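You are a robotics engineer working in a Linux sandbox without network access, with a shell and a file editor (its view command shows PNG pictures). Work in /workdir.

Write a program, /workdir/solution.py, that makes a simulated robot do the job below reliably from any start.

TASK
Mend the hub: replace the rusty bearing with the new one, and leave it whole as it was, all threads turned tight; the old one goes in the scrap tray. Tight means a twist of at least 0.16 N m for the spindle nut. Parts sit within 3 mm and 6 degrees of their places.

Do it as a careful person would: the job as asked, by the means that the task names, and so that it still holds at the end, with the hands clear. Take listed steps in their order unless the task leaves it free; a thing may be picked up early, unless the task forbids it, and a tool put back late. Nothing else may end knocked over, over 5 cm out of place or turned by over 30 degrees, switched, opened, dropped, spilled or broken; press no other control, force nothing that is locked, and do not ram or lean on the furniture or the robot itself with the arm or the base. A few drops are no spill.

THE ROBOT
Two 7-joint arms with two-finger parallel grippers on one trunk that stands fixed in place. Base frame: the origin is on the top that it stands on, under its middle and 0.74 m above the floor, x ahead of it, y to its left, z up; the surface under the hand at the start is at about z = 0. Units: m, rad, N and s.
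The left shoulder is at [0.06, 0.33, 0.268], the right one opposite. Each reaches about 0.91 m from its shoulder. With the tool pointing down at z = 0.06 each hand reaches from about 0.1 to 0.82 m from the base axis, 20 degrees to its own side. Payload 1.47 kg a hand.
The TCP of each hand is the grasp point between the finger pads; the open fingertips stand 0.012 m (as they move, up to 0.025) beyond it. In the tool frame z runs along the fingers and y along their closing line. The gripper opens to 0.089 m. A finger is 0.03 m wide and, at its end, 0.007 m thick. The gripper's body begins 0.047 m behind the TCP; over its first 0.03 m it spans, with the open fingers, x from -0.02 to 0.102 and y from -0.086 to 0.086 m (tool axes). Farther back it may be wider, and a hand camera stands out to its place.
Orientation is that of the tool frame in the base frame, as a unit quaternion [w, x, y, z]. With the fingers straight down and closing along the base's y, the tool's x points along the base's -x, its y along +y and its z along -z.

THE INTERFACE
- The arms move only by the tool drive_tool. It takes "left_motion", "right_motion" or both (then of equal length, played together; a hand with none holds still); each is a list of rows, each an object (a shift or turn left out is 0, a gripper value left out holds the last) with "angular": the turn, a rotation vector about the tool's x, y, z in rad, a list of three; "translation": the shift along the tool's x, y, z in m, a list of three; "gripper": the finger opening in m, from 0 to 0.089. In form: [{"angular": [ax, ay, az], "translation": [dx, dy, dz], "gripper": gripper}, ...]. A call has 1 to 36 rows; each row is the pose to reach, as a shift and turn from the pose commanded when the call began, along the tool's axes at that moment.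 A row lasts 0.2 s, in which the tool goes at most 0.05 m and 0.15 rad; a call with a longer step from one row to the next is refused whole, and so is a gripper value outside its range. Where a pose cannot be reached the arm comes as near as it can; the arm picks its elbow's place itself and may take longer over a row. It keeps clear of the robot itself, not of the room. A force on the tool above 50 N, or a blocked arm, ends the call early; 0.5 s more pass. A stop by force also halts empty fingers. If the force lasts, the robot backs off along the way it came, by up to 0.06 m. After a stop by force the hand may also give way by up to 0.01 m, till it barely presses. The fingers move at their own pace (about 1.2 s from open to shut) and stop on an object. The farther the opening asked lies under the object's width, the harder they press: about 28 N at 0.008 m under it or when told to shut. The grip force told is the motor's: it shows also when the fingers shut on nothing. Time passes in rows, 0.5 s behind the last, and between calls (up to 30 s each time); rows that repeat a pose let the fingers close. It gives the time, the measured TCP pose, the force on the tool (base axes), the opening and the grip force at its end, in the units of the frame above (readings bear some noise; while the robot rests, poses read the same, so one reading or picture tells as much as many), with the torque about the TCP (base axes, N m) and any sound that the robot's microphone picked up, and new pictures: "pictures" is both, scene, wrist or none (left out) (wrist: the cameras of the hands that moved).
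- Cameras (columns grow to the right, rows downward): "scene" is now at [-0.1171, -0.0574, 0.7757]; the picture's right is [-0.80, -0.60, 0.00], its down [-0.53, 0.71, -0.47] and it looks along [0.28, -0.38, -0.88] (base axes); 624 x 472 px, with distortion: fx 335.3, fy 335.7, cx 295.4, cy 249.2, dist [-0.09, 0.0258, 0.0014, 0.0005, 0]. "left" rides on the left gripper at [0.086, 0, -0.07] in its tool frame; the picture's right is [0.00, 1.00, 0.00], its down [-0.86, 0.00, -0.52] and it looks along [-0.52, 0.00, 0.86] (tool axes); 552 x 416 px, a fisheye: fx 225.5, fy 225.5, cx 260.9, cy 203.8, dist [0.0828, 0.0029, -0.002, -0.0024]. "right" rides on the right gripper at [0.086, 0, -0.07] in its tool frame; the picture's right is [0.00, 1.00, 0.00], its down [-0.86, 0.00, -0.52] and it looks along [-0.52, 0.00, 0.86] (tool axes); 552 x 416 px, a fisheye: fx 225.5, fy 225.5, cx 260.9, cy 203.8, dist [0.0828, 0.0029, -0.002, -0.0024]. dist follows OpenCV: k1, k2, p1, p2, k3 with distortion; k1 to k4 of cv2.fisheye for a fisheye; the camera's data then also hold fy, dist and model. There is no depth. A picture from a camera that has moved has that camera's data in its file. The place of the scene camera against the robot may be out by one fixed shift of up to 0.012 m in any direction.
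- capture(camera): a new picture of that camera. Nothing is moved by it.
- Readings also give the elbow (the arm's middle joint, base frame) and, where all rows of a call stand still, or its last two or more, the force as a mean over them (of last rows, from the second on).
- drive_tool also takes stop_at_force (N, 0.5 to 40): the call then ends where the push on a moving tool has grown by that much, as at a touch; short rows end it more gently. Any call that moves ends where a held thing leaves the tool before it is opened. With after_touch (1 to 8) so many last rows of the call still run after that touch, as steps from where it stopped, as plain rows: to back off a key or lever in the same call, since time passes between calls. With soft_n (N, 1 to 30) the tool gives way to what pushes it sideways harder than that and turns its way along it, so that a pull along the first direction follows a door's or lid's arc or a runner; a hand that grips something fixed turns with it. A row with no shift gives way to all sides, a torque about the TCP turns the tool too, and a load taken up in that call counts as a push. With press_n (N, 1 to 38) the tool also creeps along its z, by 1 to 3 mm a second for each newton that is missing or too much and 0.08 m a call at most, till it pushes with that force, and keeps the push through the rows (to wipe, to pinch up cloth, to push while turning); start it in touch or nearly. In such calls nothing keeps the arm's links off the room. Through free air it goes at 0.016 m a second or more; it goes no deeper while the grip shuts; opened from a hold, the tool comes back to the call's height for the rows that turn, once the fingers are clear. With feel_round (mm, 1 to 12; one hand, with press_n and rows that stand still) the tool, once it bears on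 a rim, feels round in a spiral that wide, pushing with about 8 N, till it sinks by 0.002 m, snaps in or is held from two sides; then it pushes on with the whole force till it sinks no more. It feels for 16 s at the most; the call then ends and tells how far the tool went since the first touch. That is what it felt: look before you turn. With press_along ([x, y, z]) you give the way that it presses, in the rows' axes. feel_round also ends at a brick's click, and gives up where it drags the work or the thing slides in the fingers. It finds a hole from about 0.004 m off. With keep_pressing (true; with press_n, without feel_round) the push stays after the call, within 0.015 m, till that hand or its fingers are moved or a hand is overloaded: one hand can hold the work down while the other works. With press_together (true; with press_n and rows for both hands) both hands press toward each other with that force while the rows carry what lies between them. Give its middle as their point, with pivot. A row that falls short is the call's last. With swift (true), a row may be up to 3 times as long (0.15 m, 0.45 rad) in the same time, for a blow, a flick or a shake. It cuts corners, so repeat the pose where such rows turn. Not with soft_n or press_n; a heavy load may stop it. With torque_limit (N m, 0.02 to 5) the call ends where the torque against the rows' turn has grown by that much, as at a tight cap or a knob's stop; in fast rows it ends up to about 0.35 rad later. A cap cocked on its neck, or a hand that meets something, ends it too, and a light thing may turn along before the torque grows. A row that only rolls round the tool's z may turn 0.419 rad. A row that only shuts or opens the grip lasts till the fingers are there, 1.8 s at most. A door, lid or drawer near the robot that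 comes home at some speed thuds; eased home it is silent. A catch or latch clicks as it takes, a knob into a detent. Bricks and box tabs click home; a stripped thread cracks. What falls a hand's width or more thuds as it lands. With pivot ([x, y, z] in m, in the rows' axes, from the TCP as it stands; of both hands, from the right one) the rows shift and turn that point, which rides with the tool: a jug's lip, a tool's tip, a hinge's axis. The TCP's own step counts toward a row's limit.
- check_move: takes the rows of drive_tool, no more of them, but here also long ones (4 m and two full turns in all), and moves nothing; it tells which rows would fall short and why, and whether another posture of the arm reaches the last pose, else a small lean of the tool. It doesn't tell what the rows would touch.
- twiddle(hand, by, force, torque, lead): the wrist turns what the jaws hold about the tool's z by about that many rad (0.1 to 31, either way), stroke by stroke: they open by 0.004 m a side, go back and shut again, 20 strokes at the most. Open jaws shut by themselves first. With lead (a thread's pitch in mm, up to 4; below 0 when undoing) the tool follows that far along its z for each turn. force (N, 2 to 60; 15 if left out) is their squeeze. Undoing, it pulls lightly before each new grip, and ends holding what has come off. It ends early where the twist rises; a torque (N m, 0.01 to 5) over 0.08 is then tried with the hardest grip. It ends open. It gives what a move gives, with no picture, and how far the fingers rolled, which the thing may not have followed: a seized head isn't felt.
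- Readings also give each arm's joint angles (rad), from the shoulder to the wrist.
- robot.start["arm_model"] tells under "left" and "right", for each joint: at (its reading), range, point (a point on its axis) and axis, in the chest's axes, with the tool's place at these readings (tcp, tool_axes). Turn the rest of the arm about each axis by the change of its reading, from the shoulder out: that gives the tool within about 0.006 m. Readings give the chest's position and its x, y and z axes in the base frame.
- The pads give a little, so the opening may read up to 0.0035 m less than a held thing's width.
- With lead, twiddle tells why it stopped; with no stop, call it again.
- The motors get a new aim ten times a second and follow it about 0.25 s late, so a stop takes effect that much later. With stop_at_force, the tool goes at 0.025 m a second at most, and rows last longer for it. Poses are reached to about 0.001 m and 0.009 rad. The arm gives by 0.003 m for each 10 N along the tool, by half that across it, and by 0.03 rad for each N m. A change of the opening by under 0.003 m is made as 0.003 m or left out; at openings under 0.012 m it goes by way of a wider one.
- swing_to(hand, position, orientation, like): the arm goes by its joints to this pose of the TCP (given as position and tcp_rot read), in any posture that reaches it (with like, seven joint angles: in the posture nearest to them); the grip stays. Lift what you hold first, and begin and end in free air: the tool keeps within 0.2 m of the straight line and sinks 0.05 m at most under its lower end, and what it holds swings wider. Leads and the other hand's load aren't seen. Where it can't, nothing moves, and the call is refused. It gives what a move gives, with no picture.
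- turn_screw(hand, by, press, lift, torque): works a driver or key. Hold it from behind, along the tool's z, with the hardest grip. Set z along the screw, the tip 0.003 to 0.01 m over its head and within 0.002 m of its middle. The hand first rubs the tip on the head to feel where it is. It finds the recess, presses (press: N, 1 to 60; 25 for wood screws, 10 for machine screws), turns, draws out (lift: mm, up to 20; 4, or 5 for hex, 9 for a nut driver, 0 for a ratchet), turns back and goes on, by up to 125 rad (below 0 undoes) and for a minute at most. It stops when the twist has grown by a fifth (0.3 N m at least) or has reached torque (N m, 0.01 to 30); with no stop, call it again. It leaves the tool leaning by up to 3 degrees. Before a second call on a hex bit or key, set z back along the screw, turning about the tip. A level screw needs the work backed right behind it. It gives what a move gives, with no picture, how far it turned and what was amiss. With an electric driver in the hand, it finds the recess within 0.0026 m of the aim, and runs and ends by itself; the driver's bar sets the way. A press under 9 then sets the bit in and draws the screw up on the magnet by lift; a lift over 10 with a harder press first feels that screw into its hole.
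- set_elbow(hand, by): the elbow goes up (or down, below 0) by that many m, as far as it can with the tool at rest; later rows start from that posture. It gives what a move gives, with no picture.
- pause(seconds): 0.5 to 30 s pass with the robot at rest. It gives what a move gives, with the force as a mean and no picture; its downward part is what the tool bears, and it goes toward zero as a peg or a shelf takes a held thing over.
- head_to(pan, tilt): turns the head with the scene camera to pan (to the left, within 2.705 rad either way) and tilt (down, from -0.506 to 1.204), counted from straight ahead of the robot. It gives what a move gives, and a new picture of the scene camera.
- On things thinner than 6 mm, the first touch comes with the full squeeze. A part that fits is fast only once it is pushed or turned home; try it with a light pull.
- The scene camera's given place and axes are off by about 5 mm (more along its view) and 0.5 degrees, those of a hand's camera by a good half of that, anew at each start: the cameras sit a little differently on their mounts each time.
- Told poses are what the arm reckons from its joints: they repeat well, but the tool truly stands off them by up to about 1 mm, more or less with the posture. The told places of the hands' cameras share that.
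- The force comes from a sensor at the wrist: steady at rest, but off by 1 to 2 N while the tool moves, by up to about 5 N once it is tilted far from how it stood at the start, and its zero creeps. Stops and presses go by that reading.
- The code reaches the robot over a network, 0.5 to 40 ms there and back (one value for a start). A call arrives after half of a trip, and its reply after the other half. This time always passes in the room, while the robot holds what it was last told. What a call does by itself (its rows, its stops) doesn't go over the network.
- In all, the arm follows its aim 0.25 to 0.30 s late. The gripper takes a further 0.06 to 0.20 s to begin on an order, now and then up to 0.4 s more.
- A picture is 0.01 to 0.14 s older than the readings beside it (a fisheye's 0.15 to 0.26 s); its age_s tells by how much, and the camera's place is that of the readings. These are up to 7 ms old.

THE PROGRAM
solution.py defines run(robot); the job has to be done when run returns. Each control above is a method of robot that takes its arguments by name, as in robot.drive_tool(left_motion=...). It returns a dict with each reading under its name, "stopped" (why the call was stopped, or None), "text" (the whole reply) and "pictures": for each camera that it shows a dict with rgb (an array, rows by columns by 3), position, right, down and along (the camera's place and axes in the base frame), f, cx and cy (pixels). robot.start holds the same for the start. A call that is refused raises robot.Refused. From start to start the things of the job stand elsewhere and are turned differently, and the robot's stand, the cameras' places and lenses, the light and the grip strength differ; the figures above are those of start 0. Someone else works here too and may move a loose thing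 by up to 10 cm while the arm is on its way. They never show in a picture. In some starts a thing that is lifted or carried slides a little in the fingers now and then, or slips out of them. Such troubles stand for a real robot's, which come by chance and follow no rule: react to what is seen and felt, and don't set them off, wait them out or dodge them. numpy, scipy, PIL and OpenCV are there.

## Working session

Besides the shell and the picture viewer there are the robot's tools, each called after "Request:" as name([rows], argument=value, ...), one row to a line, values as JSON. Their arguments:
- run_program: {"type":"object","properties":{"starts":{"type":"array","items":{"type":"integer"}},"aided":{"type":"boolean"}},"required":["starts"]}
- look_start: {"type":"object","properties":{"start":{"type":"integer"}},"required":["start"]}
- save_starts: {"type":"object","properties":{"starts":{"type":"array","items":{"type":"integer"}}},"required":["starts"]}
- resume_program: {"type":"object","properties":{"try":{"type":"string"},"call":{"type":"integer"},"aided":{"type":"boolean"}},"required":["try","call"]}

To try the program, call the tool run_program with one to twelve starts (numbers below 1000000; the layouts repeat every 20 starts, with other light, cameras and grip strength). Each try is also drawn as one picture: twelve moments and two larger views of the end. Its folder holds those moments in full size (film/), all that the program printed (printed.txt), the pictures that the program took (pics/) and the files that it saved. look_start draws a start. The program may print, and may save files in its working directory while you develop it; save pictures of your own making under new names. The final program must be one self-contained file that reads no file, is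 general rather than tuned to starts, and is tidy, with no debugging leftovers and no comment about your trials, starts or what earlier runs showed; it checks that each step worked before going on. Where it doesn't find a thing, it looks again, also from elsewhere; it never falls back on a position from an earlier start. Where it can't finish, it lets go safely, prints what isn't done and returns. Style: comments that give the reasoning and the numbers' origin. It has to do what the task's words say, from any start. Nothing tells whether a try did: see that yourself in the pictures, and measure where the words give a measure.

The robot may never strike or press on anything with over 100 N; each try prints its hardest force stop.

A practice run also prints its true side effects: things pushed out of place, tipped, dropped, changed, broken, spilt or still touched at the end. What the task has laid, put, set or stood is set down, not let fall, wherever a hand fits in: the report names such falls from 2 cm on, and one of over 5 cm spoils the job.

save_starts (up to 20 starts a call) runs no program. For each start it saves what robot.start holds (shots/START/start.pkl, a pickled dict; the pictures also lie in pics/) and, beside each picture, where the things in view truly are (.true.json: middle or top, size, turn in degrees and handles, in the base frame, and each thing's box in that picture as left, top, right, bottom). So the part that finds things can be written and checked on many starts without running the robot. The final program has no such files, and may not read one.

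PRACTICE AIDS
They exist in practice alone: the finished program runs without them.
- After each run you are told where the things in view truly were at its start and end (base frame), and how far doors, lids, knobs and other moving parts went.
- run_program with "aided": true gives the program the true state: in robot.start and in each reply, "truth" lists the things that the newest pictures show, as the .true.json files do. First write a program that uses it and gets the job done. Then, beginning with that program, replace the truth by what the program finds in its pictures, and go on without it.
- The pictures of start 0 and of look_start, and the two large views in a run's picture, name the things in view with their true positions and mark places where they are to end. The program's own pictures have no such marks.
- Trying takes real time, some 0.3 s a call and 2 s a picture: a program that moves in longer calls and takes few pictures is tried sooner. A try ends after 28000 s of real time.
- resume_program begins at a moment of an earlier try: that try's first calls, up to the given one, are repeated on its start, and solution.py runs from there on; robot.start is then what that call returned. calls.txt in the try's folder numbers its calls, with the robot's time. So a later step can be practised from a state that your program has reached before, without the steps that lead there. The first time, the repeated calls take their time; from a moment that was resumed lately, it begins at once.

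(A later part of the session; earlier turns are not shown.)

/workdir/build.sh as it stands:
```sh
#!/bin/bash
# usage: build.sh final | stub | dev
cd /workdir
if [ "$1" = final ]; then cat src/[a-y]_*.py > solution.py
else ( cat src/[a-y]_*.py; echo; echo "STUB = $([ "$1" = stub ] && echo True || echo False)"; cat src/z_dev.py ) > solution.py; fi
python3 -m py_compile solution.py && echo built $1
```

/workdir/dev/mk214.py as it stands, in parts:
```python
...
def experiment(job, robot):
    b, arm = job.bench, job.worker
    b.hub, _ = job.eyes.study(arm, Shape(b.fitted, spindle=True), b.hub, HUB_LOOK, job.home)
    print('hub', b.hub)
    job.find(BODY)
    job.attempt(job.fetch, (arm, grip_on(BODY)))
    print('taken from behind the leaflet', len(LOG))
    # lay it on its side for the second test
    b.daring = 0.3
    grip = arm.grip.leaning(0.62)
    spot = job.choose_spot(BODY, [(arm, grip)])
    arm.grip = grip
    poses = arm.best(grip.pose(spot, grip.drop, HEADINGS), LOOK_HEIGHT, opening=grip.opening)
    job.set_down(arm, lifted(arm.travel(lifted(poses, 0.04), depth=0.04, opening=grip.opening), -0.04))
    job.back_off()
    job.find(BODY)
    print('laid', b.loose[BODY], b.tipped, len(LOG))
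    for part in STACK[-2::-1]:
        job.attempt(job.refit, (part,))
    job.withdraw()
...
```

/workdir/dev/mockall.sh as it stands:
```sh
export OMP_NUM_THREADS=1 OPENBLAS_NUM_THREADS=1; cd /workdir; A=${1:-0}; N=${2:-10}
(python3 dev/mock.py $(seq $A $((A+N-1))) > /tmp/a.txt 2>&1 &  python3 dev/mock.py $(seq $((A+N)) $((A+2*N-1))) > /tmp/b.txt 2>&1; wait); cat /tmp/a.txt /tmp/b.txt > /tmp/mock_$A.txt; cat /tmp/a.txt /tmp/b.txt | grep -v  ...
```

```bash
cd /workdir && sed -i 's/job.attempt(job.fetch, (arm, grip_on(BODY)))/job.attempt(lambda: job.fetch(arm, grip_on(BODY)), ())/' dev/mk214.py && python3 dev/mk214.py 2>&1 | tail -2 | cut -c1-200; python3 -m py_compile solution.py
```

```text
built dev
left 5.759586531581287
```

Request:
resume_program(try="049_start214", call=413)

```text
start 214: the program ran to its end; ended at 810 s after 25 calls; force stops 0; side effects: th hub is still touched; picture: runs/055_start214/film.png
truly, at the start (base frame, m): new bearing middle [0.287, -0.293, 0.01], turned -87.0 degrees; alloy hub body middle [0.196, -0.165, 0.053], turned -45.0 degrees; grease cap middle [0.196, -0.165, 0.102], turned -45.0 degrees; scrap tray top [0.422, -0.374, 0.004], turned -24.0 degrees; trailer hub leaflet middle [0.419, -0.021, 0.133], turned -37.0 degrees; scrap tray middle [0.422, -0.374, 0.015], turned -24.0 degrees
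truly, at the end (base frame, m): new bearing middle [0.195, -0.165, 0.034], turned 155.0 degrees; copper spacer sleeve middle [0.196, -0.165, 0.059], turned 63.0 degrees; alloy hub body middle [0.488, 0.223, 0.053], turned -40.0 degrees; small outer bearing middle [0.292, -0.114, 0.011], turned 32.0 degrees; thick spindle washer middle [0.151, 0.063, 0.003], turned -17.0 degrees; spindle nut middle [0.216, -0.353, 0.007], turned 75.0 degrees; blue nut retainer middle [0.137, -0.016, 0.007], turned 30.0 degrees; grease cap middle [0.052, -0.122, 0.028], turned -53.0 degrees; rusty bearing middle [0.421, -0.373, 0.014], turned -141.0 degrees; scrap tray top [0.422, -0.374, 0.004], turned -24.0 degrees; trailer hub leaflet middle [0.419, -0.021, 0.133], turned -37.0 degrees
hub [ 0.19564729 -0.16385552]
taken from behind the leaflet 25
Traceback (most recent call last):
  File "solution.py", line 2395, in run
    experiment(restore(spy, pickle.loads(SAVED)) if SAVED else Job(spy), spy)
    ~~~~~~~~~~^^^^^^^^^^^^^^^^^^^^^^^^^^^^^^^^^^^^^^^^^^^^^^^^^^^^^^^^^^^^^^^
  File "solution.py", line 2422, in experiment
    job.set_down(arm, lifted(arm.travel(lifted(poses, 0.04), depth=0.04, opening=grip.opening), -0.04))
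                             ~~~~~~~~~~^^^^^^^^^^^^^^^^^^^^^^^^^^^^^^^^^^^^^^^^^^^^^^^^^^^^^^^
  File "solution.py", line 712, in travel
    postures, index = self.swing_plan(self.chain.posture(goals)[0])
                      ~~~~~~~~~~~~~~~^^^^^^^^^^^^^^^^^^^^^^^^^^^^^^
  File "solution.py", line 641, in swing_plan
    raise Cramped(f'the {self.name} arm finds no clear way')
<run_path>.Cramped: the left arm finds no clear way

calls 25 clock 810.1 cpu 85 step <lambda>
```

```bash
cd /workdir && sed -i 's/^    b.daring = 0.3$/    b.daring = 0.3; arm.line(lifted(arm.pose, 0.07))/' dev/mk214.py && python3 dev/mk214.py 2>&1 | tail -2 | cut -c1-200; python3 -m py_compile solution.py
```

```text
built dev
left 5.759586531581287
```

Request:
resume_program(try="049_start214", call=413)

```text
start 214: the program ran to its end; ended at 1480 s after 345 calls; force stops 0; side effects: none; picture: runs/056_start214/film.png
truly, at the start (base frame, m): new bearing middle [0.287, -0.293, 0.01], turned -87.0 degrees; alloy hub body middle [0.196, -0.165, 0.053], turned -45.0 degrees; grease cap middle [0.196, -0.165, 0.102], turned -45.0 degrees; scrap tray top [0.422, -0.374, 0.004], turned -24.0 degrees; trailer hub leaflet middle [0.419, -0.021, 0.133], turned -37.0 degrees; scrap tray middle [0.422, -0.374, 0.015], turned -24.0 degrees
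truly, at the end (base frame, m): alloy hub body middle [0.196, -0.164, 0.053], turned 135.0 degrees; small outer bearing middle [0.196, -0.165, 0.084], turned -16.0 degrees; thick spindle washer middle [0.197, -0.165, 0.098], turned 13.0 degrees; blue nut retainer middle [0.196, -0.165, 0.111], turned -7.0 degrees; grease cap middle [0.196, -0.164, 0.102], turned -131.0 degrees; rusty bearing middle [0.421, -0.373, 0.014], turned -141.0 degrees; scrap tray top [0.422, -0.374, 0.004], turned -24.0 degrees
hub [ 0.19557509 -0.16393369]
taken from behind the leaflet 25
laid [ 0.29390273 -0.27546757] {Part(name='hub body', radius=0.064, height=0.066, width=0.056, tips=0.04, seat=0.02, fold=4): 0.0} 45
Trying again: the hub body slipped from the fingers.
Trying again: the washer slipped from the fingers.
The nut is tight, at 0.27 N m.
  315 spot grease cap 0.37  None
  323 grip grease cap by [0.0, 0.0, 4.0] 0 left None
calls 345 clock 1480.4 cpu 294 step refit grease cap
```

View /workdir/runs/056_start214/film.png

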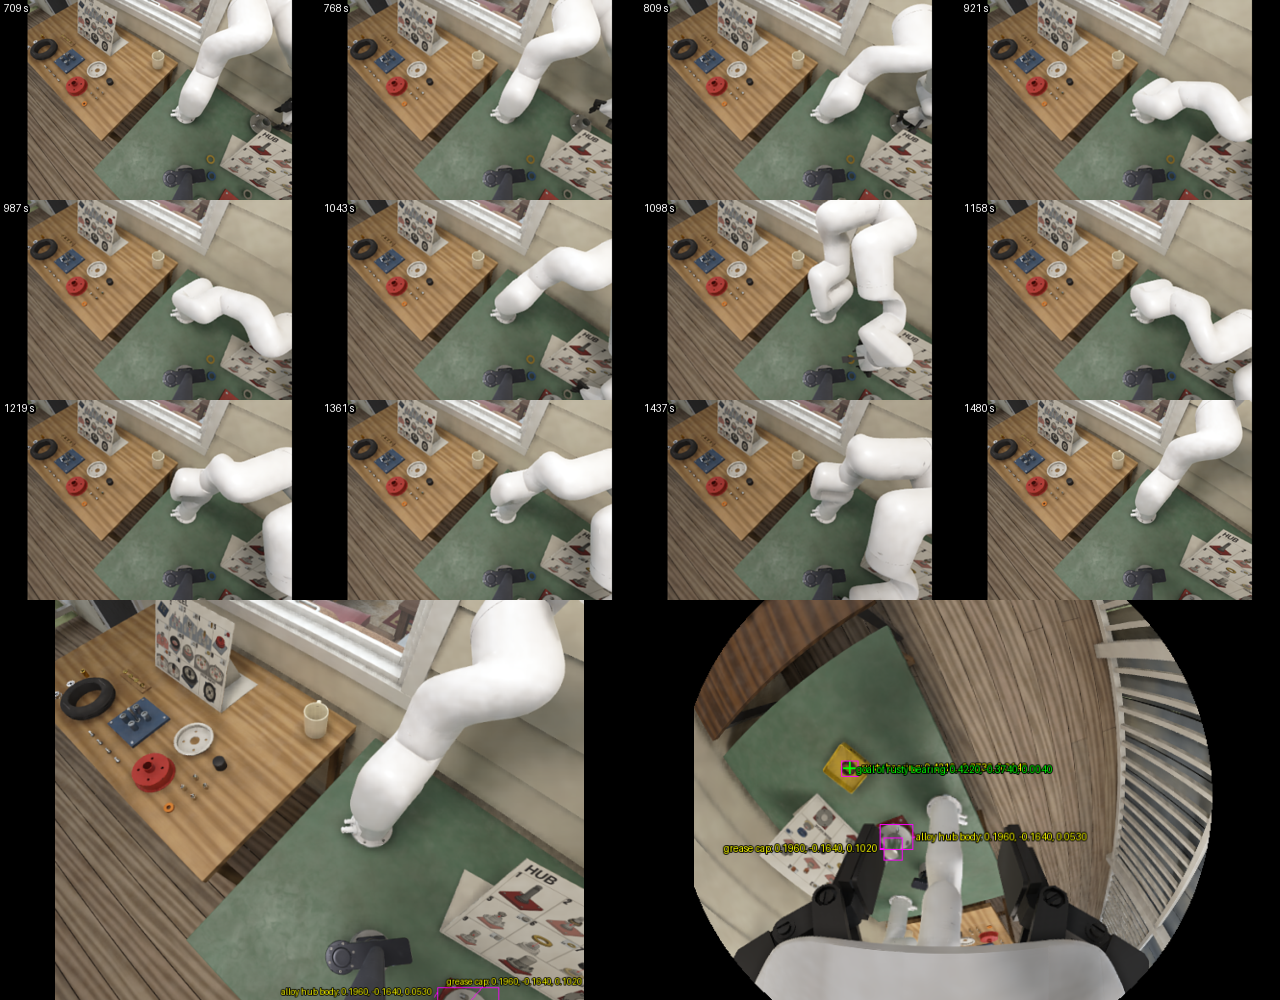

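```bash
cd /workdir && ./build.sh final && bash dev/mockall.sh 0 10 | sed 's/The nut is tight, at 0.28 N m.//' | cut -c1-150
```

```text
built final

0   OK   worker left swings 8 picks 8 16s 
1   OK   worker right worst -0.0005 scrap [scrap, set_down, release, jaws, drive] drive [ 0.22 -0.11  0.03  1.31  0.62] swings 16 picks 8 24s 
2   OK   worker left worst -0.0005 scrap [scrap, set_down, release, jaws, drive] drive [ 0.29 -0.44  0.03  1.22  0.62] swings 11 picks 8 16s 
3   OK   worker left worst -0.0021 scrap [scrap, set_down, release, jaws, drive] drive [ 0.33 -0.41  0.03  1.75  0.62] swings 9 picks 8 17s 
4   OK   worker right swings 10 picks 8 16s 
5   OK   worker right swings 17 picks 8 16s 
6   OK   worker left worst -0.0007 scrap [scrap, fetch, pick, travel, swing] swing [ 0.02  0.15  0.17 -0.9  -0.  ] swings 59 picks 9 26s 
7   OK   worker left worst -0.0005 scrap [scrap, set_down, release, jaws, drive] drive [ 0.27  0.14  0.03 -0.26  0.62] swings 11 picks 8 15s 
8   OK   worker left worst -0.0031 scrap [scrap, line, line_to, drive] drive [ 0.27 -0.37  0.12  3.05  0.16] swings 22 picks 9 28s 
9   OK   worker left worst -0.0069 strip washer [strip, park, travel, swing] swing [ 0.32  0.06  0.08 -1.55 -0.  ] swings 57 picks 9 23s 
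10   OK   worker left worst -0.0016 scrap [scrap, set_down, release, jaws, drive] drive [ 0.28 -0.39  0.03  1.31  0.62] swings 16 picks 8 25s 
11   OK   worker right swings 29 picks 8 17s 
12   OK   worker left worst -0.0047 scrap [scrap, travel, swing] swing [ 0.41 -0.17  0.14  0.52 -0.  ] swings 50 picks 9 27s 
13   OK   worker right worst -0.0008 strip spindle nut [strip, park, travel, swing] swing [0.17 0.27 0.14 0.9  0.02] swings 35 picks 9 23s 
14   OK   worker left worst -0.0055 scrap [scrap, set_down, release, jaws, drive] drive [ 0.42 -0.37  0.03  2.71  0.62] swings 17 picks 8 23s 
15   OK   worker left worst -0.0104 scrap [scrap, travel, swing] swing [ 0.38 -0.13  0.1  -0.84 -0.  ] swings 39 picks 9 25s 
16   OK   worker left worst -0.0011 strip washer [strip, park, travel, drive] drive [ 0.54 -0.2   0.14 -0.52 -0.  ] swings 54 picks 9 29s 
17   OK   worker right worst -0.0005 scrap [scrap, set_down, release, jaws, drive] drive [ 0.21 -0.19  0.03 -0.09  0.62] swings 17 picks 8 17s 
18   OK   worker left worst -0.0023 scrap [scrap, fetch, pick, use, rest, swing] swing [ 0.53 -0.2   0.3   3.86  0.45] swings 53 picks 9 30s 
19   OK   worker left worst -0.0018 scrap [scrap, set_down, release, jaws, drive] drive [ 0.48 -0.31  0.03  2.71  0.62] swings 21 picks 8 20s 
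```

```bash
cd /workdir && cat src/[a-y]_*.py | cmp - solution.py && cp solution.py dev/final_v3.py && md5sum solution.py && awk 'length>120' solution.py | wc -l && grep -n "pickle\|open(\|truth\|STUB" solution.py | head
```

```text
4f3324e0c60fdd288930d1e5b79f77ba  solution.py
0
```

Request:
run_program(starts=[232,233,234,235,236,237,238,239,240,241,242,243])

```text
start 232: the program ran to its end; ended at 1157 s after 683 calls; force stops 0; side effects: none; picture: runs/057_start232/film.png
truly, at the start (base frame, m): new bearing middle [0.354, -0.334, 0.01], turned -57.0 degrees; alloy hub body middle [0.267, -0.236, 0.053], turned -45.0 degrees; grease cap middle [0.267, -0.236, 0.102], turned -45.0 degrees; scrap tray top [0.482, -0.439, 0.004], turned -29.0 degrees; trailer hub leaflet middle [0.378, 0.02, 0.133], turned -47.0 degrees; scrap tray middle [0.482, -0.439, 0.015], turned -29.0 degrees
truly, at the end (base frame, m): alloy hub body middle [0.267, -0.236, 0.053], turned 45.0 degrees; small outer bearing middle [0.267, -0.236, 0.084], turned -43.0 degrees; thick spindle washer middle [0.266, -0.235, 0.098], turned -50.0 degrees; blue nut retainer middle [0.267, -0.236, 0.111], turned -59.0 degrees; grease cap middle [0.267, -0.236, 0.102], turned -42.0 degrees; rusty bearing middle [0.481, -0.437, 0.014], turned 45.0 degrees; scrap tray top [0.482, -0.439, 0.004], turned -29.0 degrees
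The nut is tight, at 0.28 N m.
The hub is mended.

start 233: the program ran to its end; ended at 1285 s after 785 calls; force stops 0; side effects: none; picture: runs/057_start233/film.png
truly, at the start (base frame, m): new bearing middle [0.094, -0.036, 0.01], turned 174.0 degrees; alloy hub body middle [0.122, 0.145, 0.053], turned -90.0 degrees; grease cap middle [0.122, 0.145, 0.102], turned -90.0 degrees; scrap tray top [0.184, -0.175, 0.004], turned -69.0 degrees; trailer hub leaflet middle [0.484, 0.224, 0.133], turned -79.0 degrees
truly, at the end (base frame, m): new bearing middle [0.122, 0.145, 0.034], turned -142.0 degrees; copper spacer sleeve middle [0.122, 0.145, 0.059], turned -87.0 degrees; alloy hub body middle [0.122, 0.145, 0.053], turned 90.0 degrees; small outer bearing middle [0.122, 0.145, 0.084], turned -150.0 degrees; thick spindle washer middle [0.122, 0.144, 0.098], turned -93.0 degrees; spindle nut middle [0.122, 0.145, 0.107], turned 176.0 degrees; blue nut retainer middle [0.122, 0.145, 0.111], turned -149.0 degrees; grease cap middle [0.122, 0.145, 0.102], turned -88.0 degrees; rusty bearing middle [0.184, -0.174, 0.014], turned -115.0 degrees; scrap tray top [0.184, -0.175, 0.004], turned -69.0 degrees
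The nut is tight, at 0.27 N m.
The hub is mended.

start 234: the program ran to its end; ended at 1126 s after 628 calls; force stops 0; side effects: none; picture: runs/057_start234/film.png
truly, at the start (base frame, m): new bearing middle [0.287, -0.293, 0.01], turned -87.0 degrees; alloy hub body middle [0.196, -0.165, 0.053], turned -45.0 degrees; grease cap middle [0.196, -0.165, 0.102], turned -45.0 degrees; scrap tray top [0.422, -0.374, 0.004], turned -24.0 degrees; trailer hub leaflet middle [0.419, -0.021, 0.133], turned -37.0 degrees; scrap tray middle [0.422, -0.374, 0.015], turned -24.0 degrees
truly, at the end (base frame, m): alloy hub body middle [0.196, -0.164, 0.053], turned -44.0 degrees; small outer bearing middle [0.196, -0.164, 0.084], turned -157.0 degrees; thick spindle washer middle [0.196, -0.166, 0.098], turned -44.0 degrees; blue nut retainer middle [0.196, -0.165, 0.111], turned -85.0 degrees; grease cap middle [0.196, -0.164, 0.102], turned -60.0 degrees; rusty bearing middle [0.421, -0.375, 0.014], turned -24.0 degrees; scrap tray top [0.422, -0.374, 0.004], turned -24.0 degrees
The nut is tight, at 0.29 N m.
The hub is mended.

start 235: the program ran to its end; ended at 1215 s after 723 calls; force stops 0; side effects: none; picture: runs/057_start235/film.png
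truly, at the start (base frame, m): new bearing middle [0.227, -0.396, 0.01], turned -118.0 degrees; alloy hub body middle [0.267, -0.236, 0.053], turned -45.0 degrees; grease cap middle [0.267, -0.236, 0.102], turned -45.0 degrees; scrap tray top [0.457, -0.44, 0.004], turned -37.0 degrees; trailer hub leaflet middle [0.45, -0.047, 0.133], turned -60.0 degrees; scrap tray middle [0.457, -0.44, 0.015], turned -37.0 degrees
truly, at the end (base frame, m): alloy hub body middle [0.266, -0.236, 0.053], turned -135.0 degrees; small outer bearing middle [0.266, -0.236, 0.084], turned 139.0 degrees; thick spindle washer middle [0.266, -0.236, 0.098], turned -47.0 degrees; blue nut retainer middle [0.267, -0.236, 0.111], turned 132.0 degrees; grease cap middle [0.266, -0.236, 0.102], turned -42.0 degrees; rusty bearing middle [0.458, -0.439, 0.014], turned 154.0 degrees; scrap tray top [0.457, -0.44, 0.004], turned -37.0 degrees
Trying again: the new bearing slipped from the fingers.
The nut is tight, at 0.31 N m.
The hub is mended.

start 236: the program ran to its end; ended at 1053 s after 608 calls; force stops 0; side effects: none; picture: runs/057_start236/film.png
truly, at the start (base frame, m): new bearing middle [0.337, -0.253, 0.01], turned 40.0 degrees; alloy hub body middle [0.196, -0.236, 0.053], turned -45.0 degrees; grease cap middle [0.196, -0.236, 0.102], turned -45.0 degrees; scrap tray top [0.368, -0.474, 0.004], turned -34.0 degrees; trailer hub leaflet middle [0.374, 0.032, 0.133], turned -28.0 degrees; scrap tray middle [0.368, -0.474, 0.015], turned -34.0 degrees
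truly, at the end (base frame, m): alloy hub body middle [0.195, -0.235, 0.053], turned -45.0 degrees; small outer bearing middle [0.195, -0.235, 0.084], turned -138.0 degrees; thick spindle washer middle [0.196, -0.235, 0.098], turned -60.0 degrees; blue nut retainer middle [0.196, -0.236, 0.111], turned 165.0 degrees; grease cap middle [0.195, -0.235, 0.102], turned -46.0 degrees; rusty bearing middle [0.368, -0.473, 0.014], turned -49.0 degrees; scrap tray top [0.368, -0.474, 0.004], turned -34.0 degrees
Trying again: the rusty bearing slipped from the fingers.
The nut is tight, at 0.27 N m.
The hub is mended.

start 237: the program ran to its end; ended at 1023 s after 599 calls; force stops 0; side effects: none; picture: runs/057_start237/film.png
truly, at the start (base frame, m): new bearing middle [0.13, -0.024, 0.01], turned 119.0 degrees; alloy hub body middle [0.172, 0.095, 0.053], turned -90.0 degrees; grease cap middle [0.172, 0.095, 0.102], turned -90.0 degrees; scrap tray top [0.199, -0.19, 0.004], turned -54.0 degrees; trailer hub leaflet middle [0.514, 0.081, 0.133], turned -83.0 degrees; scrap tray middle [0.199, -0.19, 0.015], turned -54.0 degrees
truly, at the end (base frame, m): new bearing middle [0.172, 0.095, 0.034], turned 129.0 degrees; alloy hub body middle [0.172, 0.095, 0.053], turned 180.0 degrees; grease cap middle [0.172, 0.095, 0.102], turned -92.0 degrees; scrap tray top [0.199, -0.19, 0.004], turned -54.0 degrees
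The nut is tight, at 0.28 N m.
The hub is mended.

start 238: the program ran to its end; ended at 1144 s after 657 calls; force stops 0; side effects: none; picture: runs/057_start238/film.png
truly, at the start (base frame, m): new bearing middle [0.389, -0.359, 0.01], turned -69.0 degrees; alloy hub body middle [0.267, -0.235, 0.053], turned -45.0 degrees; grease cap middle [0.267, -0.235, 0.102], turned -45.0 degrees; scrap tray top [0.421, -0.517, 0.004], turned -59.0 degrees; trailer hub leaflet middle [0.342, -0.026, 0.133], turned -51.0 degrees; scrap tray middle [0.421, -0.517, 0.015], turned -59.0 degrees
truly, at the end (base frame, m): alloy hub body middle [0.266, -0.235, 0.053], turned -45.0 degrees; small outer bearing middle [0.267, -0.236, 0.084], turned -42.0 degrees; thick spindle washer middle [0.267, -0.236, 0.098], turned -43.0 degrees; blue nut retainer middle [0.267, -0.235, 0.111], turned -44.0 degrees; grease cap middle [0.266, -0.235, 0.102], turned -41.0 degrees; rusty bearing middle [0.421, -0.518, 0.014], turned 29.0 degrees; scrap tray top [0.421, -0.517, 0.004], turned -59.0 degrees
The nut is tight, at 0.27 N m.
The hub is mended.

start 239: the program ran to its end; ended at 1019 s after 569 calls; force stops 0; side effects: none; picture: runs/057_start239/film.png
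truly, at the start (base frame, m): new bearing middle [0.32, -0.2, 0.01], turned -31.0 degrees; alloy hub body middle [0.196, -0.165, 0.053], turned -45.0 degrees; grease cap middle [0.196, -0.165, 0.102], turned -45.0 degrees; scrap tray top [0.485, -0.315, 0.004], turned -19.0 degrees; trailer hub leaflet middle [0.357, 0.034, 0.133], turned -46.0 degrees; scrap tray middle [0.485, -0.315, 0.015], turned -19.0 degrees
truly, at the end (base frame, m): alloy hub body middle [0.196, -0.165, 0.053], turned -45.0 degrees; small outer bearing middle [0.196, -0.165, 0.084], turned -162.0 degrees; thick spindle washer middle [0.196, -0.166, 0.098], turned -44.0 degrees; blue nut retainer middle [0.196, -0.165, 0.111], turned -30.0 degrees; grease cap middle [0.196, -0.165, 0.102], turned -42.0 degrees; rusty bearing middle [0.471, -0.309, 0.014], turned -168.0 degrees; scrap tray top [0.485, -0.315, 0.004], turned -19.0 degrees
The nut is tight, at 0.27 N m.
The hub is mended.

start 240: the program ran to its end; ended at 968 s after 558 calls; force stops 0; side effects: none; picture: runs/057_start240/film.png
truly, at the start (base frame, m): new bearing middle [0.094, -0.178, 0.01], turned -148.0 degrees; alloy hub body middle [0.222, -0.155, 0.053], turned -90.0 degrees; grease cap middle [0.222, -0.155, 0.102], turned -90.0 degrees; scrap tray top [0.258, -0.426, 0.004], turned -82.0 degrees; trailer hub leaflet middle [0.538, -0.085, 0.133], turned -88.0 degrees; scrap tray middle [0.258, -0.426, 0.015], turned -82.0 degrees
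truly, at the end (base frame, m): alloy hub body middle [0.222, -0.155, 0.053], turned 180.0 degrees; small outer bearing middle [0.222, -0.155, 0.084], turned -59.0 degrees; thick spindle washer middle [0.222, -0.156, 0.098], turned 88.0 degrees; blue nut retainer middle [0.222, -0.155, 0.111], turned -135.0 degrees; grease cap middle [0.222, -0.155, 0.102], turned -89.0 degrees; rusty bearing middle [0.254, -0.427, 0.014], turned 12.0 degrees; scrap tray top [0.258, -0.426, 0.004], turned -82.0 degrees
Trying again: the washer slipped from the fingers.
The nut is tight, at 0.28 N m.
The hub is mended.

start 241: the program ran to its end; ended at 1111 s after 679 calls; force stops 0; side effects: none; picture: runs/057_start241/film.png
truly, at the start (base frame, m): new bearing middle [0.232, 0.187, 0.01], turned -1.0 degrees; alloy hub body middle [0.122, 0.195, 0.053], turned -90.0 degrees; grease cap middle [0.122, 0.195, 0.102], turned -90.0 degrees; scrap tray top [0.221, -0.112, 0.004], turned -56.0 degrees; trailer hub leaflet middle [0.463, 0.246, 0.133], turned -78.0 degrees; scrap tray middle [0.221, -0.112, 0.015], turned -56.0 degrees
truly, at the end (base frame, m): new bearing middle [0.122, 0.195, 0.034], turned 15.0 degrees; alloy hub body middle [0.122, 0.195, 0.053], turned -90.0 degrees; grease cap middle [0.122, 0.195, 0.102], turned -107.0 degrees; rusty bearing middle [0.229, -0.128, 0.014], turned -107.0 degrees; scrap tray top [0.221, -0.112, 0.004], turned -56.0 degrees
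The nut is tight, at 0.27 N m.
The hub is mended.

start 242: the program ran to its end; ended at 1133 s after 686 calls; force stops 0; side effects: none; picture: runs/057_start242/film.png
truly, at the start (base frame, m): new bearing middle [0.204, -0.287, 0.01], turned 15.0 degrees; alloy hub body middle [0.222, -0.155, 0.053], turned -90.0 degrees; grease cap middle [0.222, -0.155, 0.102], turned -90.0 degrees; scrap tray top [0.288, -0.447, 0.004], turned -69.0 degrees; trailer hub leaflet middle [0.528, -0.085, 0.133], turned -83.0 degrees; scrap tray middle [0.288, -0.447, 0.015], turned -69.0 degrees
truly, at the end (base frame, m): alloy hub body middle [0.222, -0.155, 0.053], turned -179.0 degrees; small outer bearing middle [0.222, -0.155, 0.085], turned -89.0 degrees; thick spindle washer middle [0.222, -0.155, 0.098], turned -93.0 degrees; blue nut retainer middle [0.222, -0.155, 0.111], turned -90.0 degrees; grease cap middle [0.222, -0.155, 0.102], turned -88.0 degrees; rusty bearing middle [0.288, -0.449, 0.014], turned 37.0 degrees; scrap tray top [0.288, -0.447, 0.004], turned -69.0 degrees
Trying again: the nut retainer slipped from the fingers.
Trying again: the new bearing slipped from the fingers.
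The nut is tight, at 0.49 N m.
The hub is mended.

start 243: the program ran to its end; ended at 1036 s after 619 calls; force stops 0; side effects: none; picture: runs/057_start243/film.png
truly, at the start (base frame, m): new bearing middle [0.325, -0.21, 0.01], turned 98.0 degrees; alloy hub body middle [0.196, -0.165, 0.053], turned -45.0 degrees; grease cap middle [0.196, -0.165, 0.102], turned -45.0 degrees; scrap tray top [0.332, -0.435, 0.004], turned -77.0 degrees; trailer hub leaflet middle [0.473, -0.015, 0.133], turned -39.0 degrees; scrap tray middle [0.332, -0.435, 0.015], turned -77.0 degrees
truly, at the end (base frame, m): alloy hub body middle [0.196, -0.166, 0.053], turned -45.0 degrees; small outer bearing middle [0.196, -0.165, 0.084], turned -42.0 degrees; thick spindle washer middle [0.196, -0.166, 0.098], turned -43.0 degrees; blue nut retainer middle [0.196, -0.165, 0.111], turned 91.0 degrees; grease cap middle [0.196, -0.166, 0.102], turned -40.0 degrees; rusty bearing middle [0.335, -0.437, 0.014], turned 91.0 degrees; scrap tray top [0.332, -0.435, 0.004], turned -77.0 degrees
Trying again: the washer slipped from the fingers.
The nut is tight, at 0.27 N m.
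The hub is mended.
```

View /workdir/runs/057_start237/film.png

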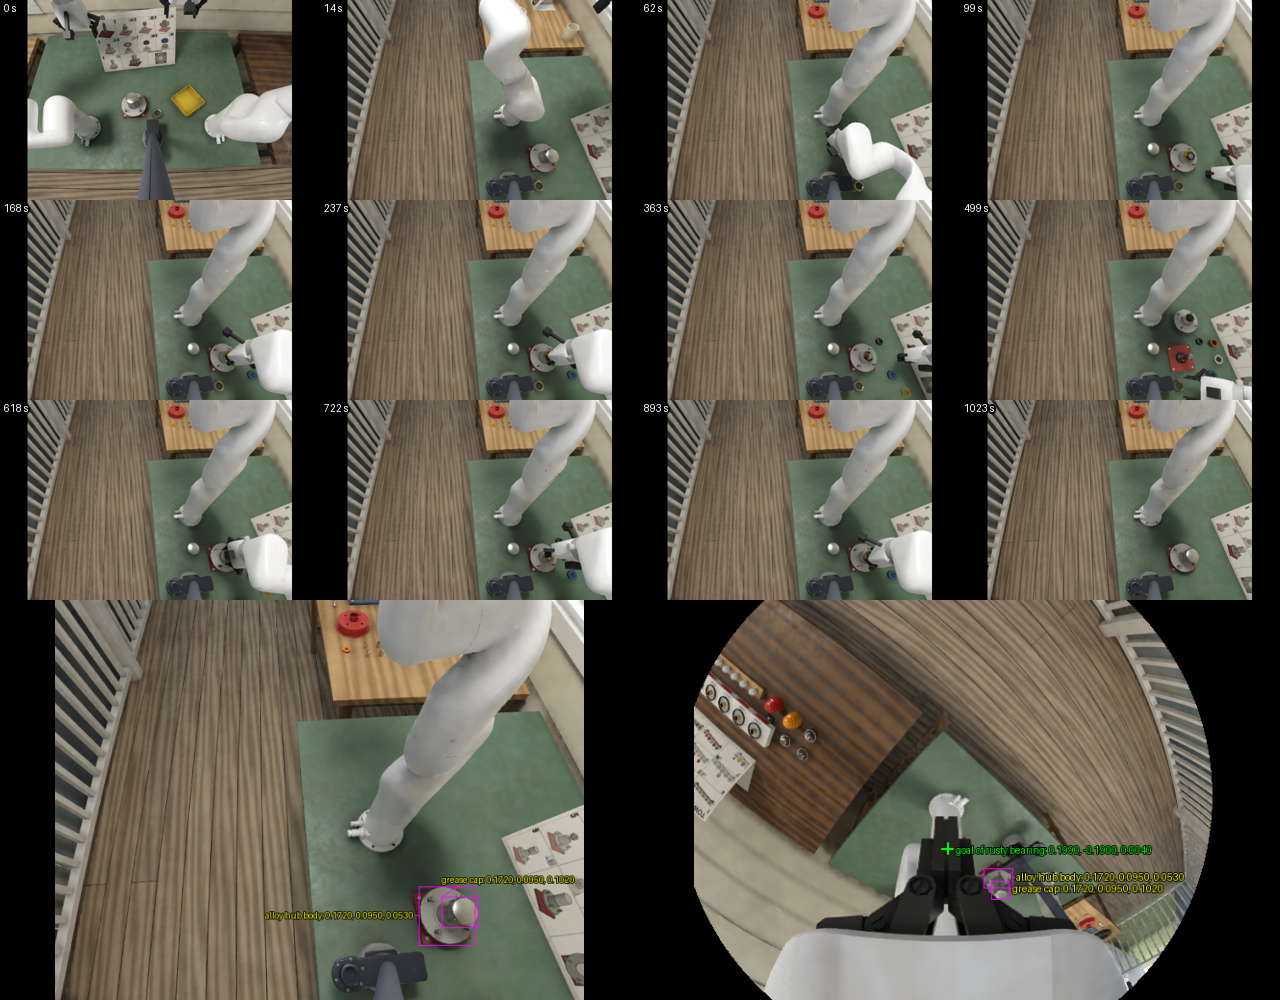

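View /workdir/runs/057_start242/film.png

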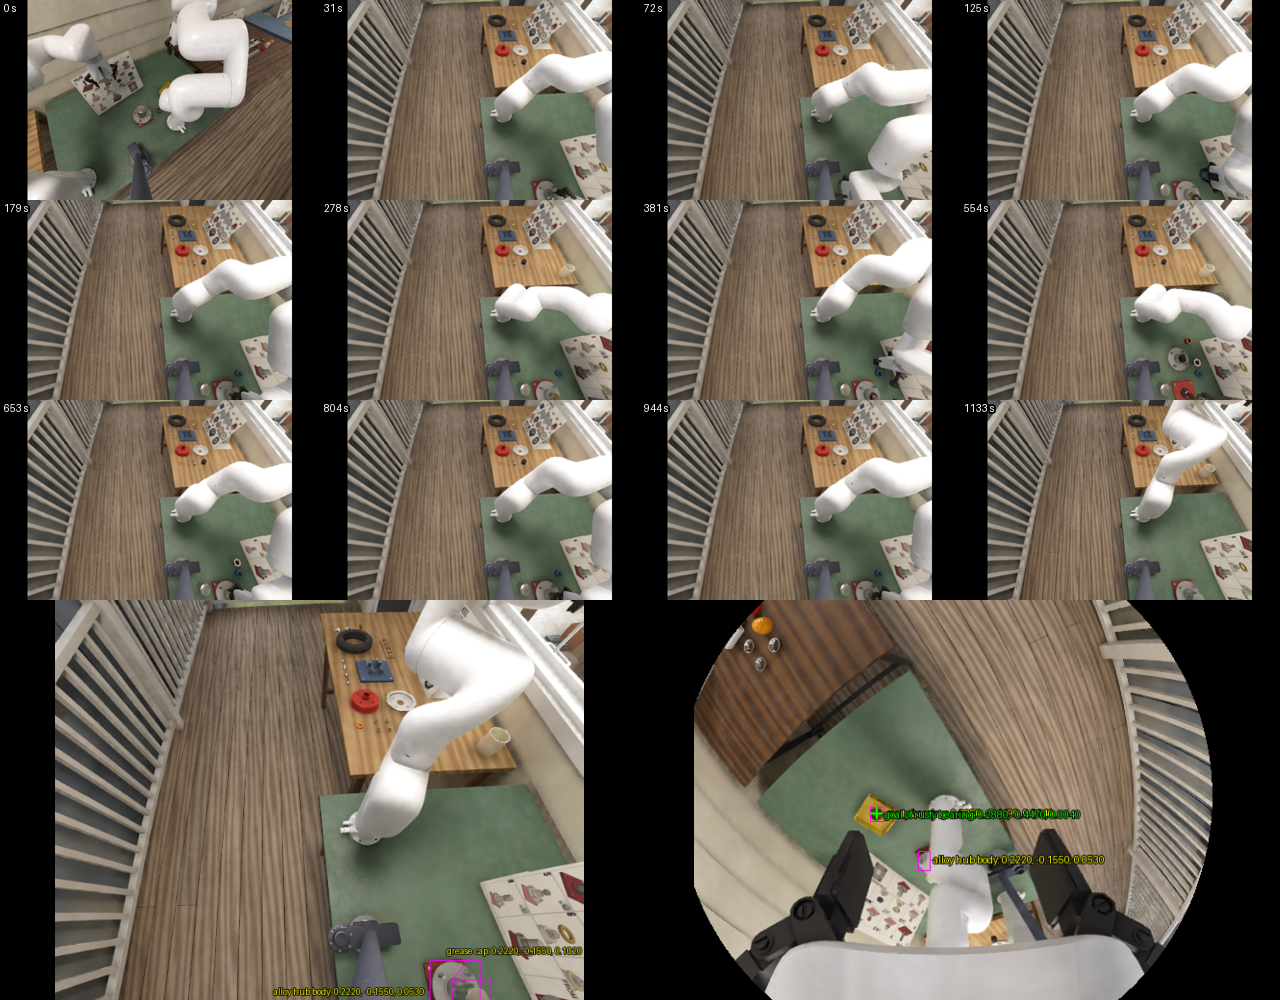

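```bash
cd /workdir && md5sum solution.py dev/final_v3.py runs/057_start243/solution.py && ls runs/057_start237/pics | grep png | tr '\n' ' '
```

```text
4f3324e0c60fdd288930d1e5b79f77ba  solution.py
4f3324e0c60fdd288930d1e5b79f77ba  dev/final_v3.py
4f3324e0c60fdd288930d1e5b79f77ba  runs/057_start243/solution.py
000_left.png 000_right.png 000_scene.png 001_scene.png 002_scene.png 003_scene.png 004_scene.png 005_scene.png 020_right.png 024_right.png 028_right.png 032_right.png 048_right.png 052_right.png 062_right.png 075_right.png 079_right.png 089_right.png 168_right.png 171_right.png 182_right.png 191_right.png 194_right.png 203_right.png 259_right.png 263_right.png 272_right.png 281_right.png 284_right.png 293_right.png 302_right.png 305_right.png 314_right.png 329_right.png 333_right.png 336_right.png 343_right.png 347_right.png 357_right.png 381_right.png 386_right.png 394_right.png 402_right.png 406_right.png 414_right.png 444_right.png 452_right.png 477_right.png 486_right.png 493_right.png 497_right.png 505_right.png 581_right.png 586_right.png 599_right.png 621_right.png 629_right.png 
```

```bash
cd /workdir && python3 -c "
import cv2,numpy as np
ims=[cv2.imread(f'runs/057_start237/pics/{n}_right.png') for n in ('336','343','347')]
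cv2.imwrite('pics/tray237.png',np.hstack(ims))"
```

```text
(no output)
```

View /workdir/pics/tray237.png

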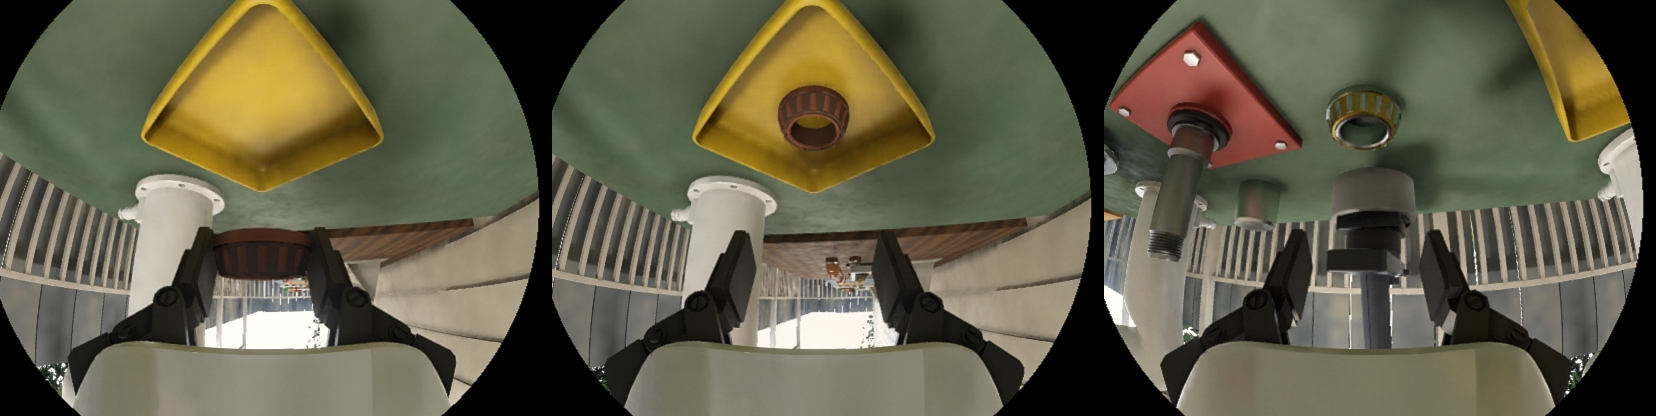

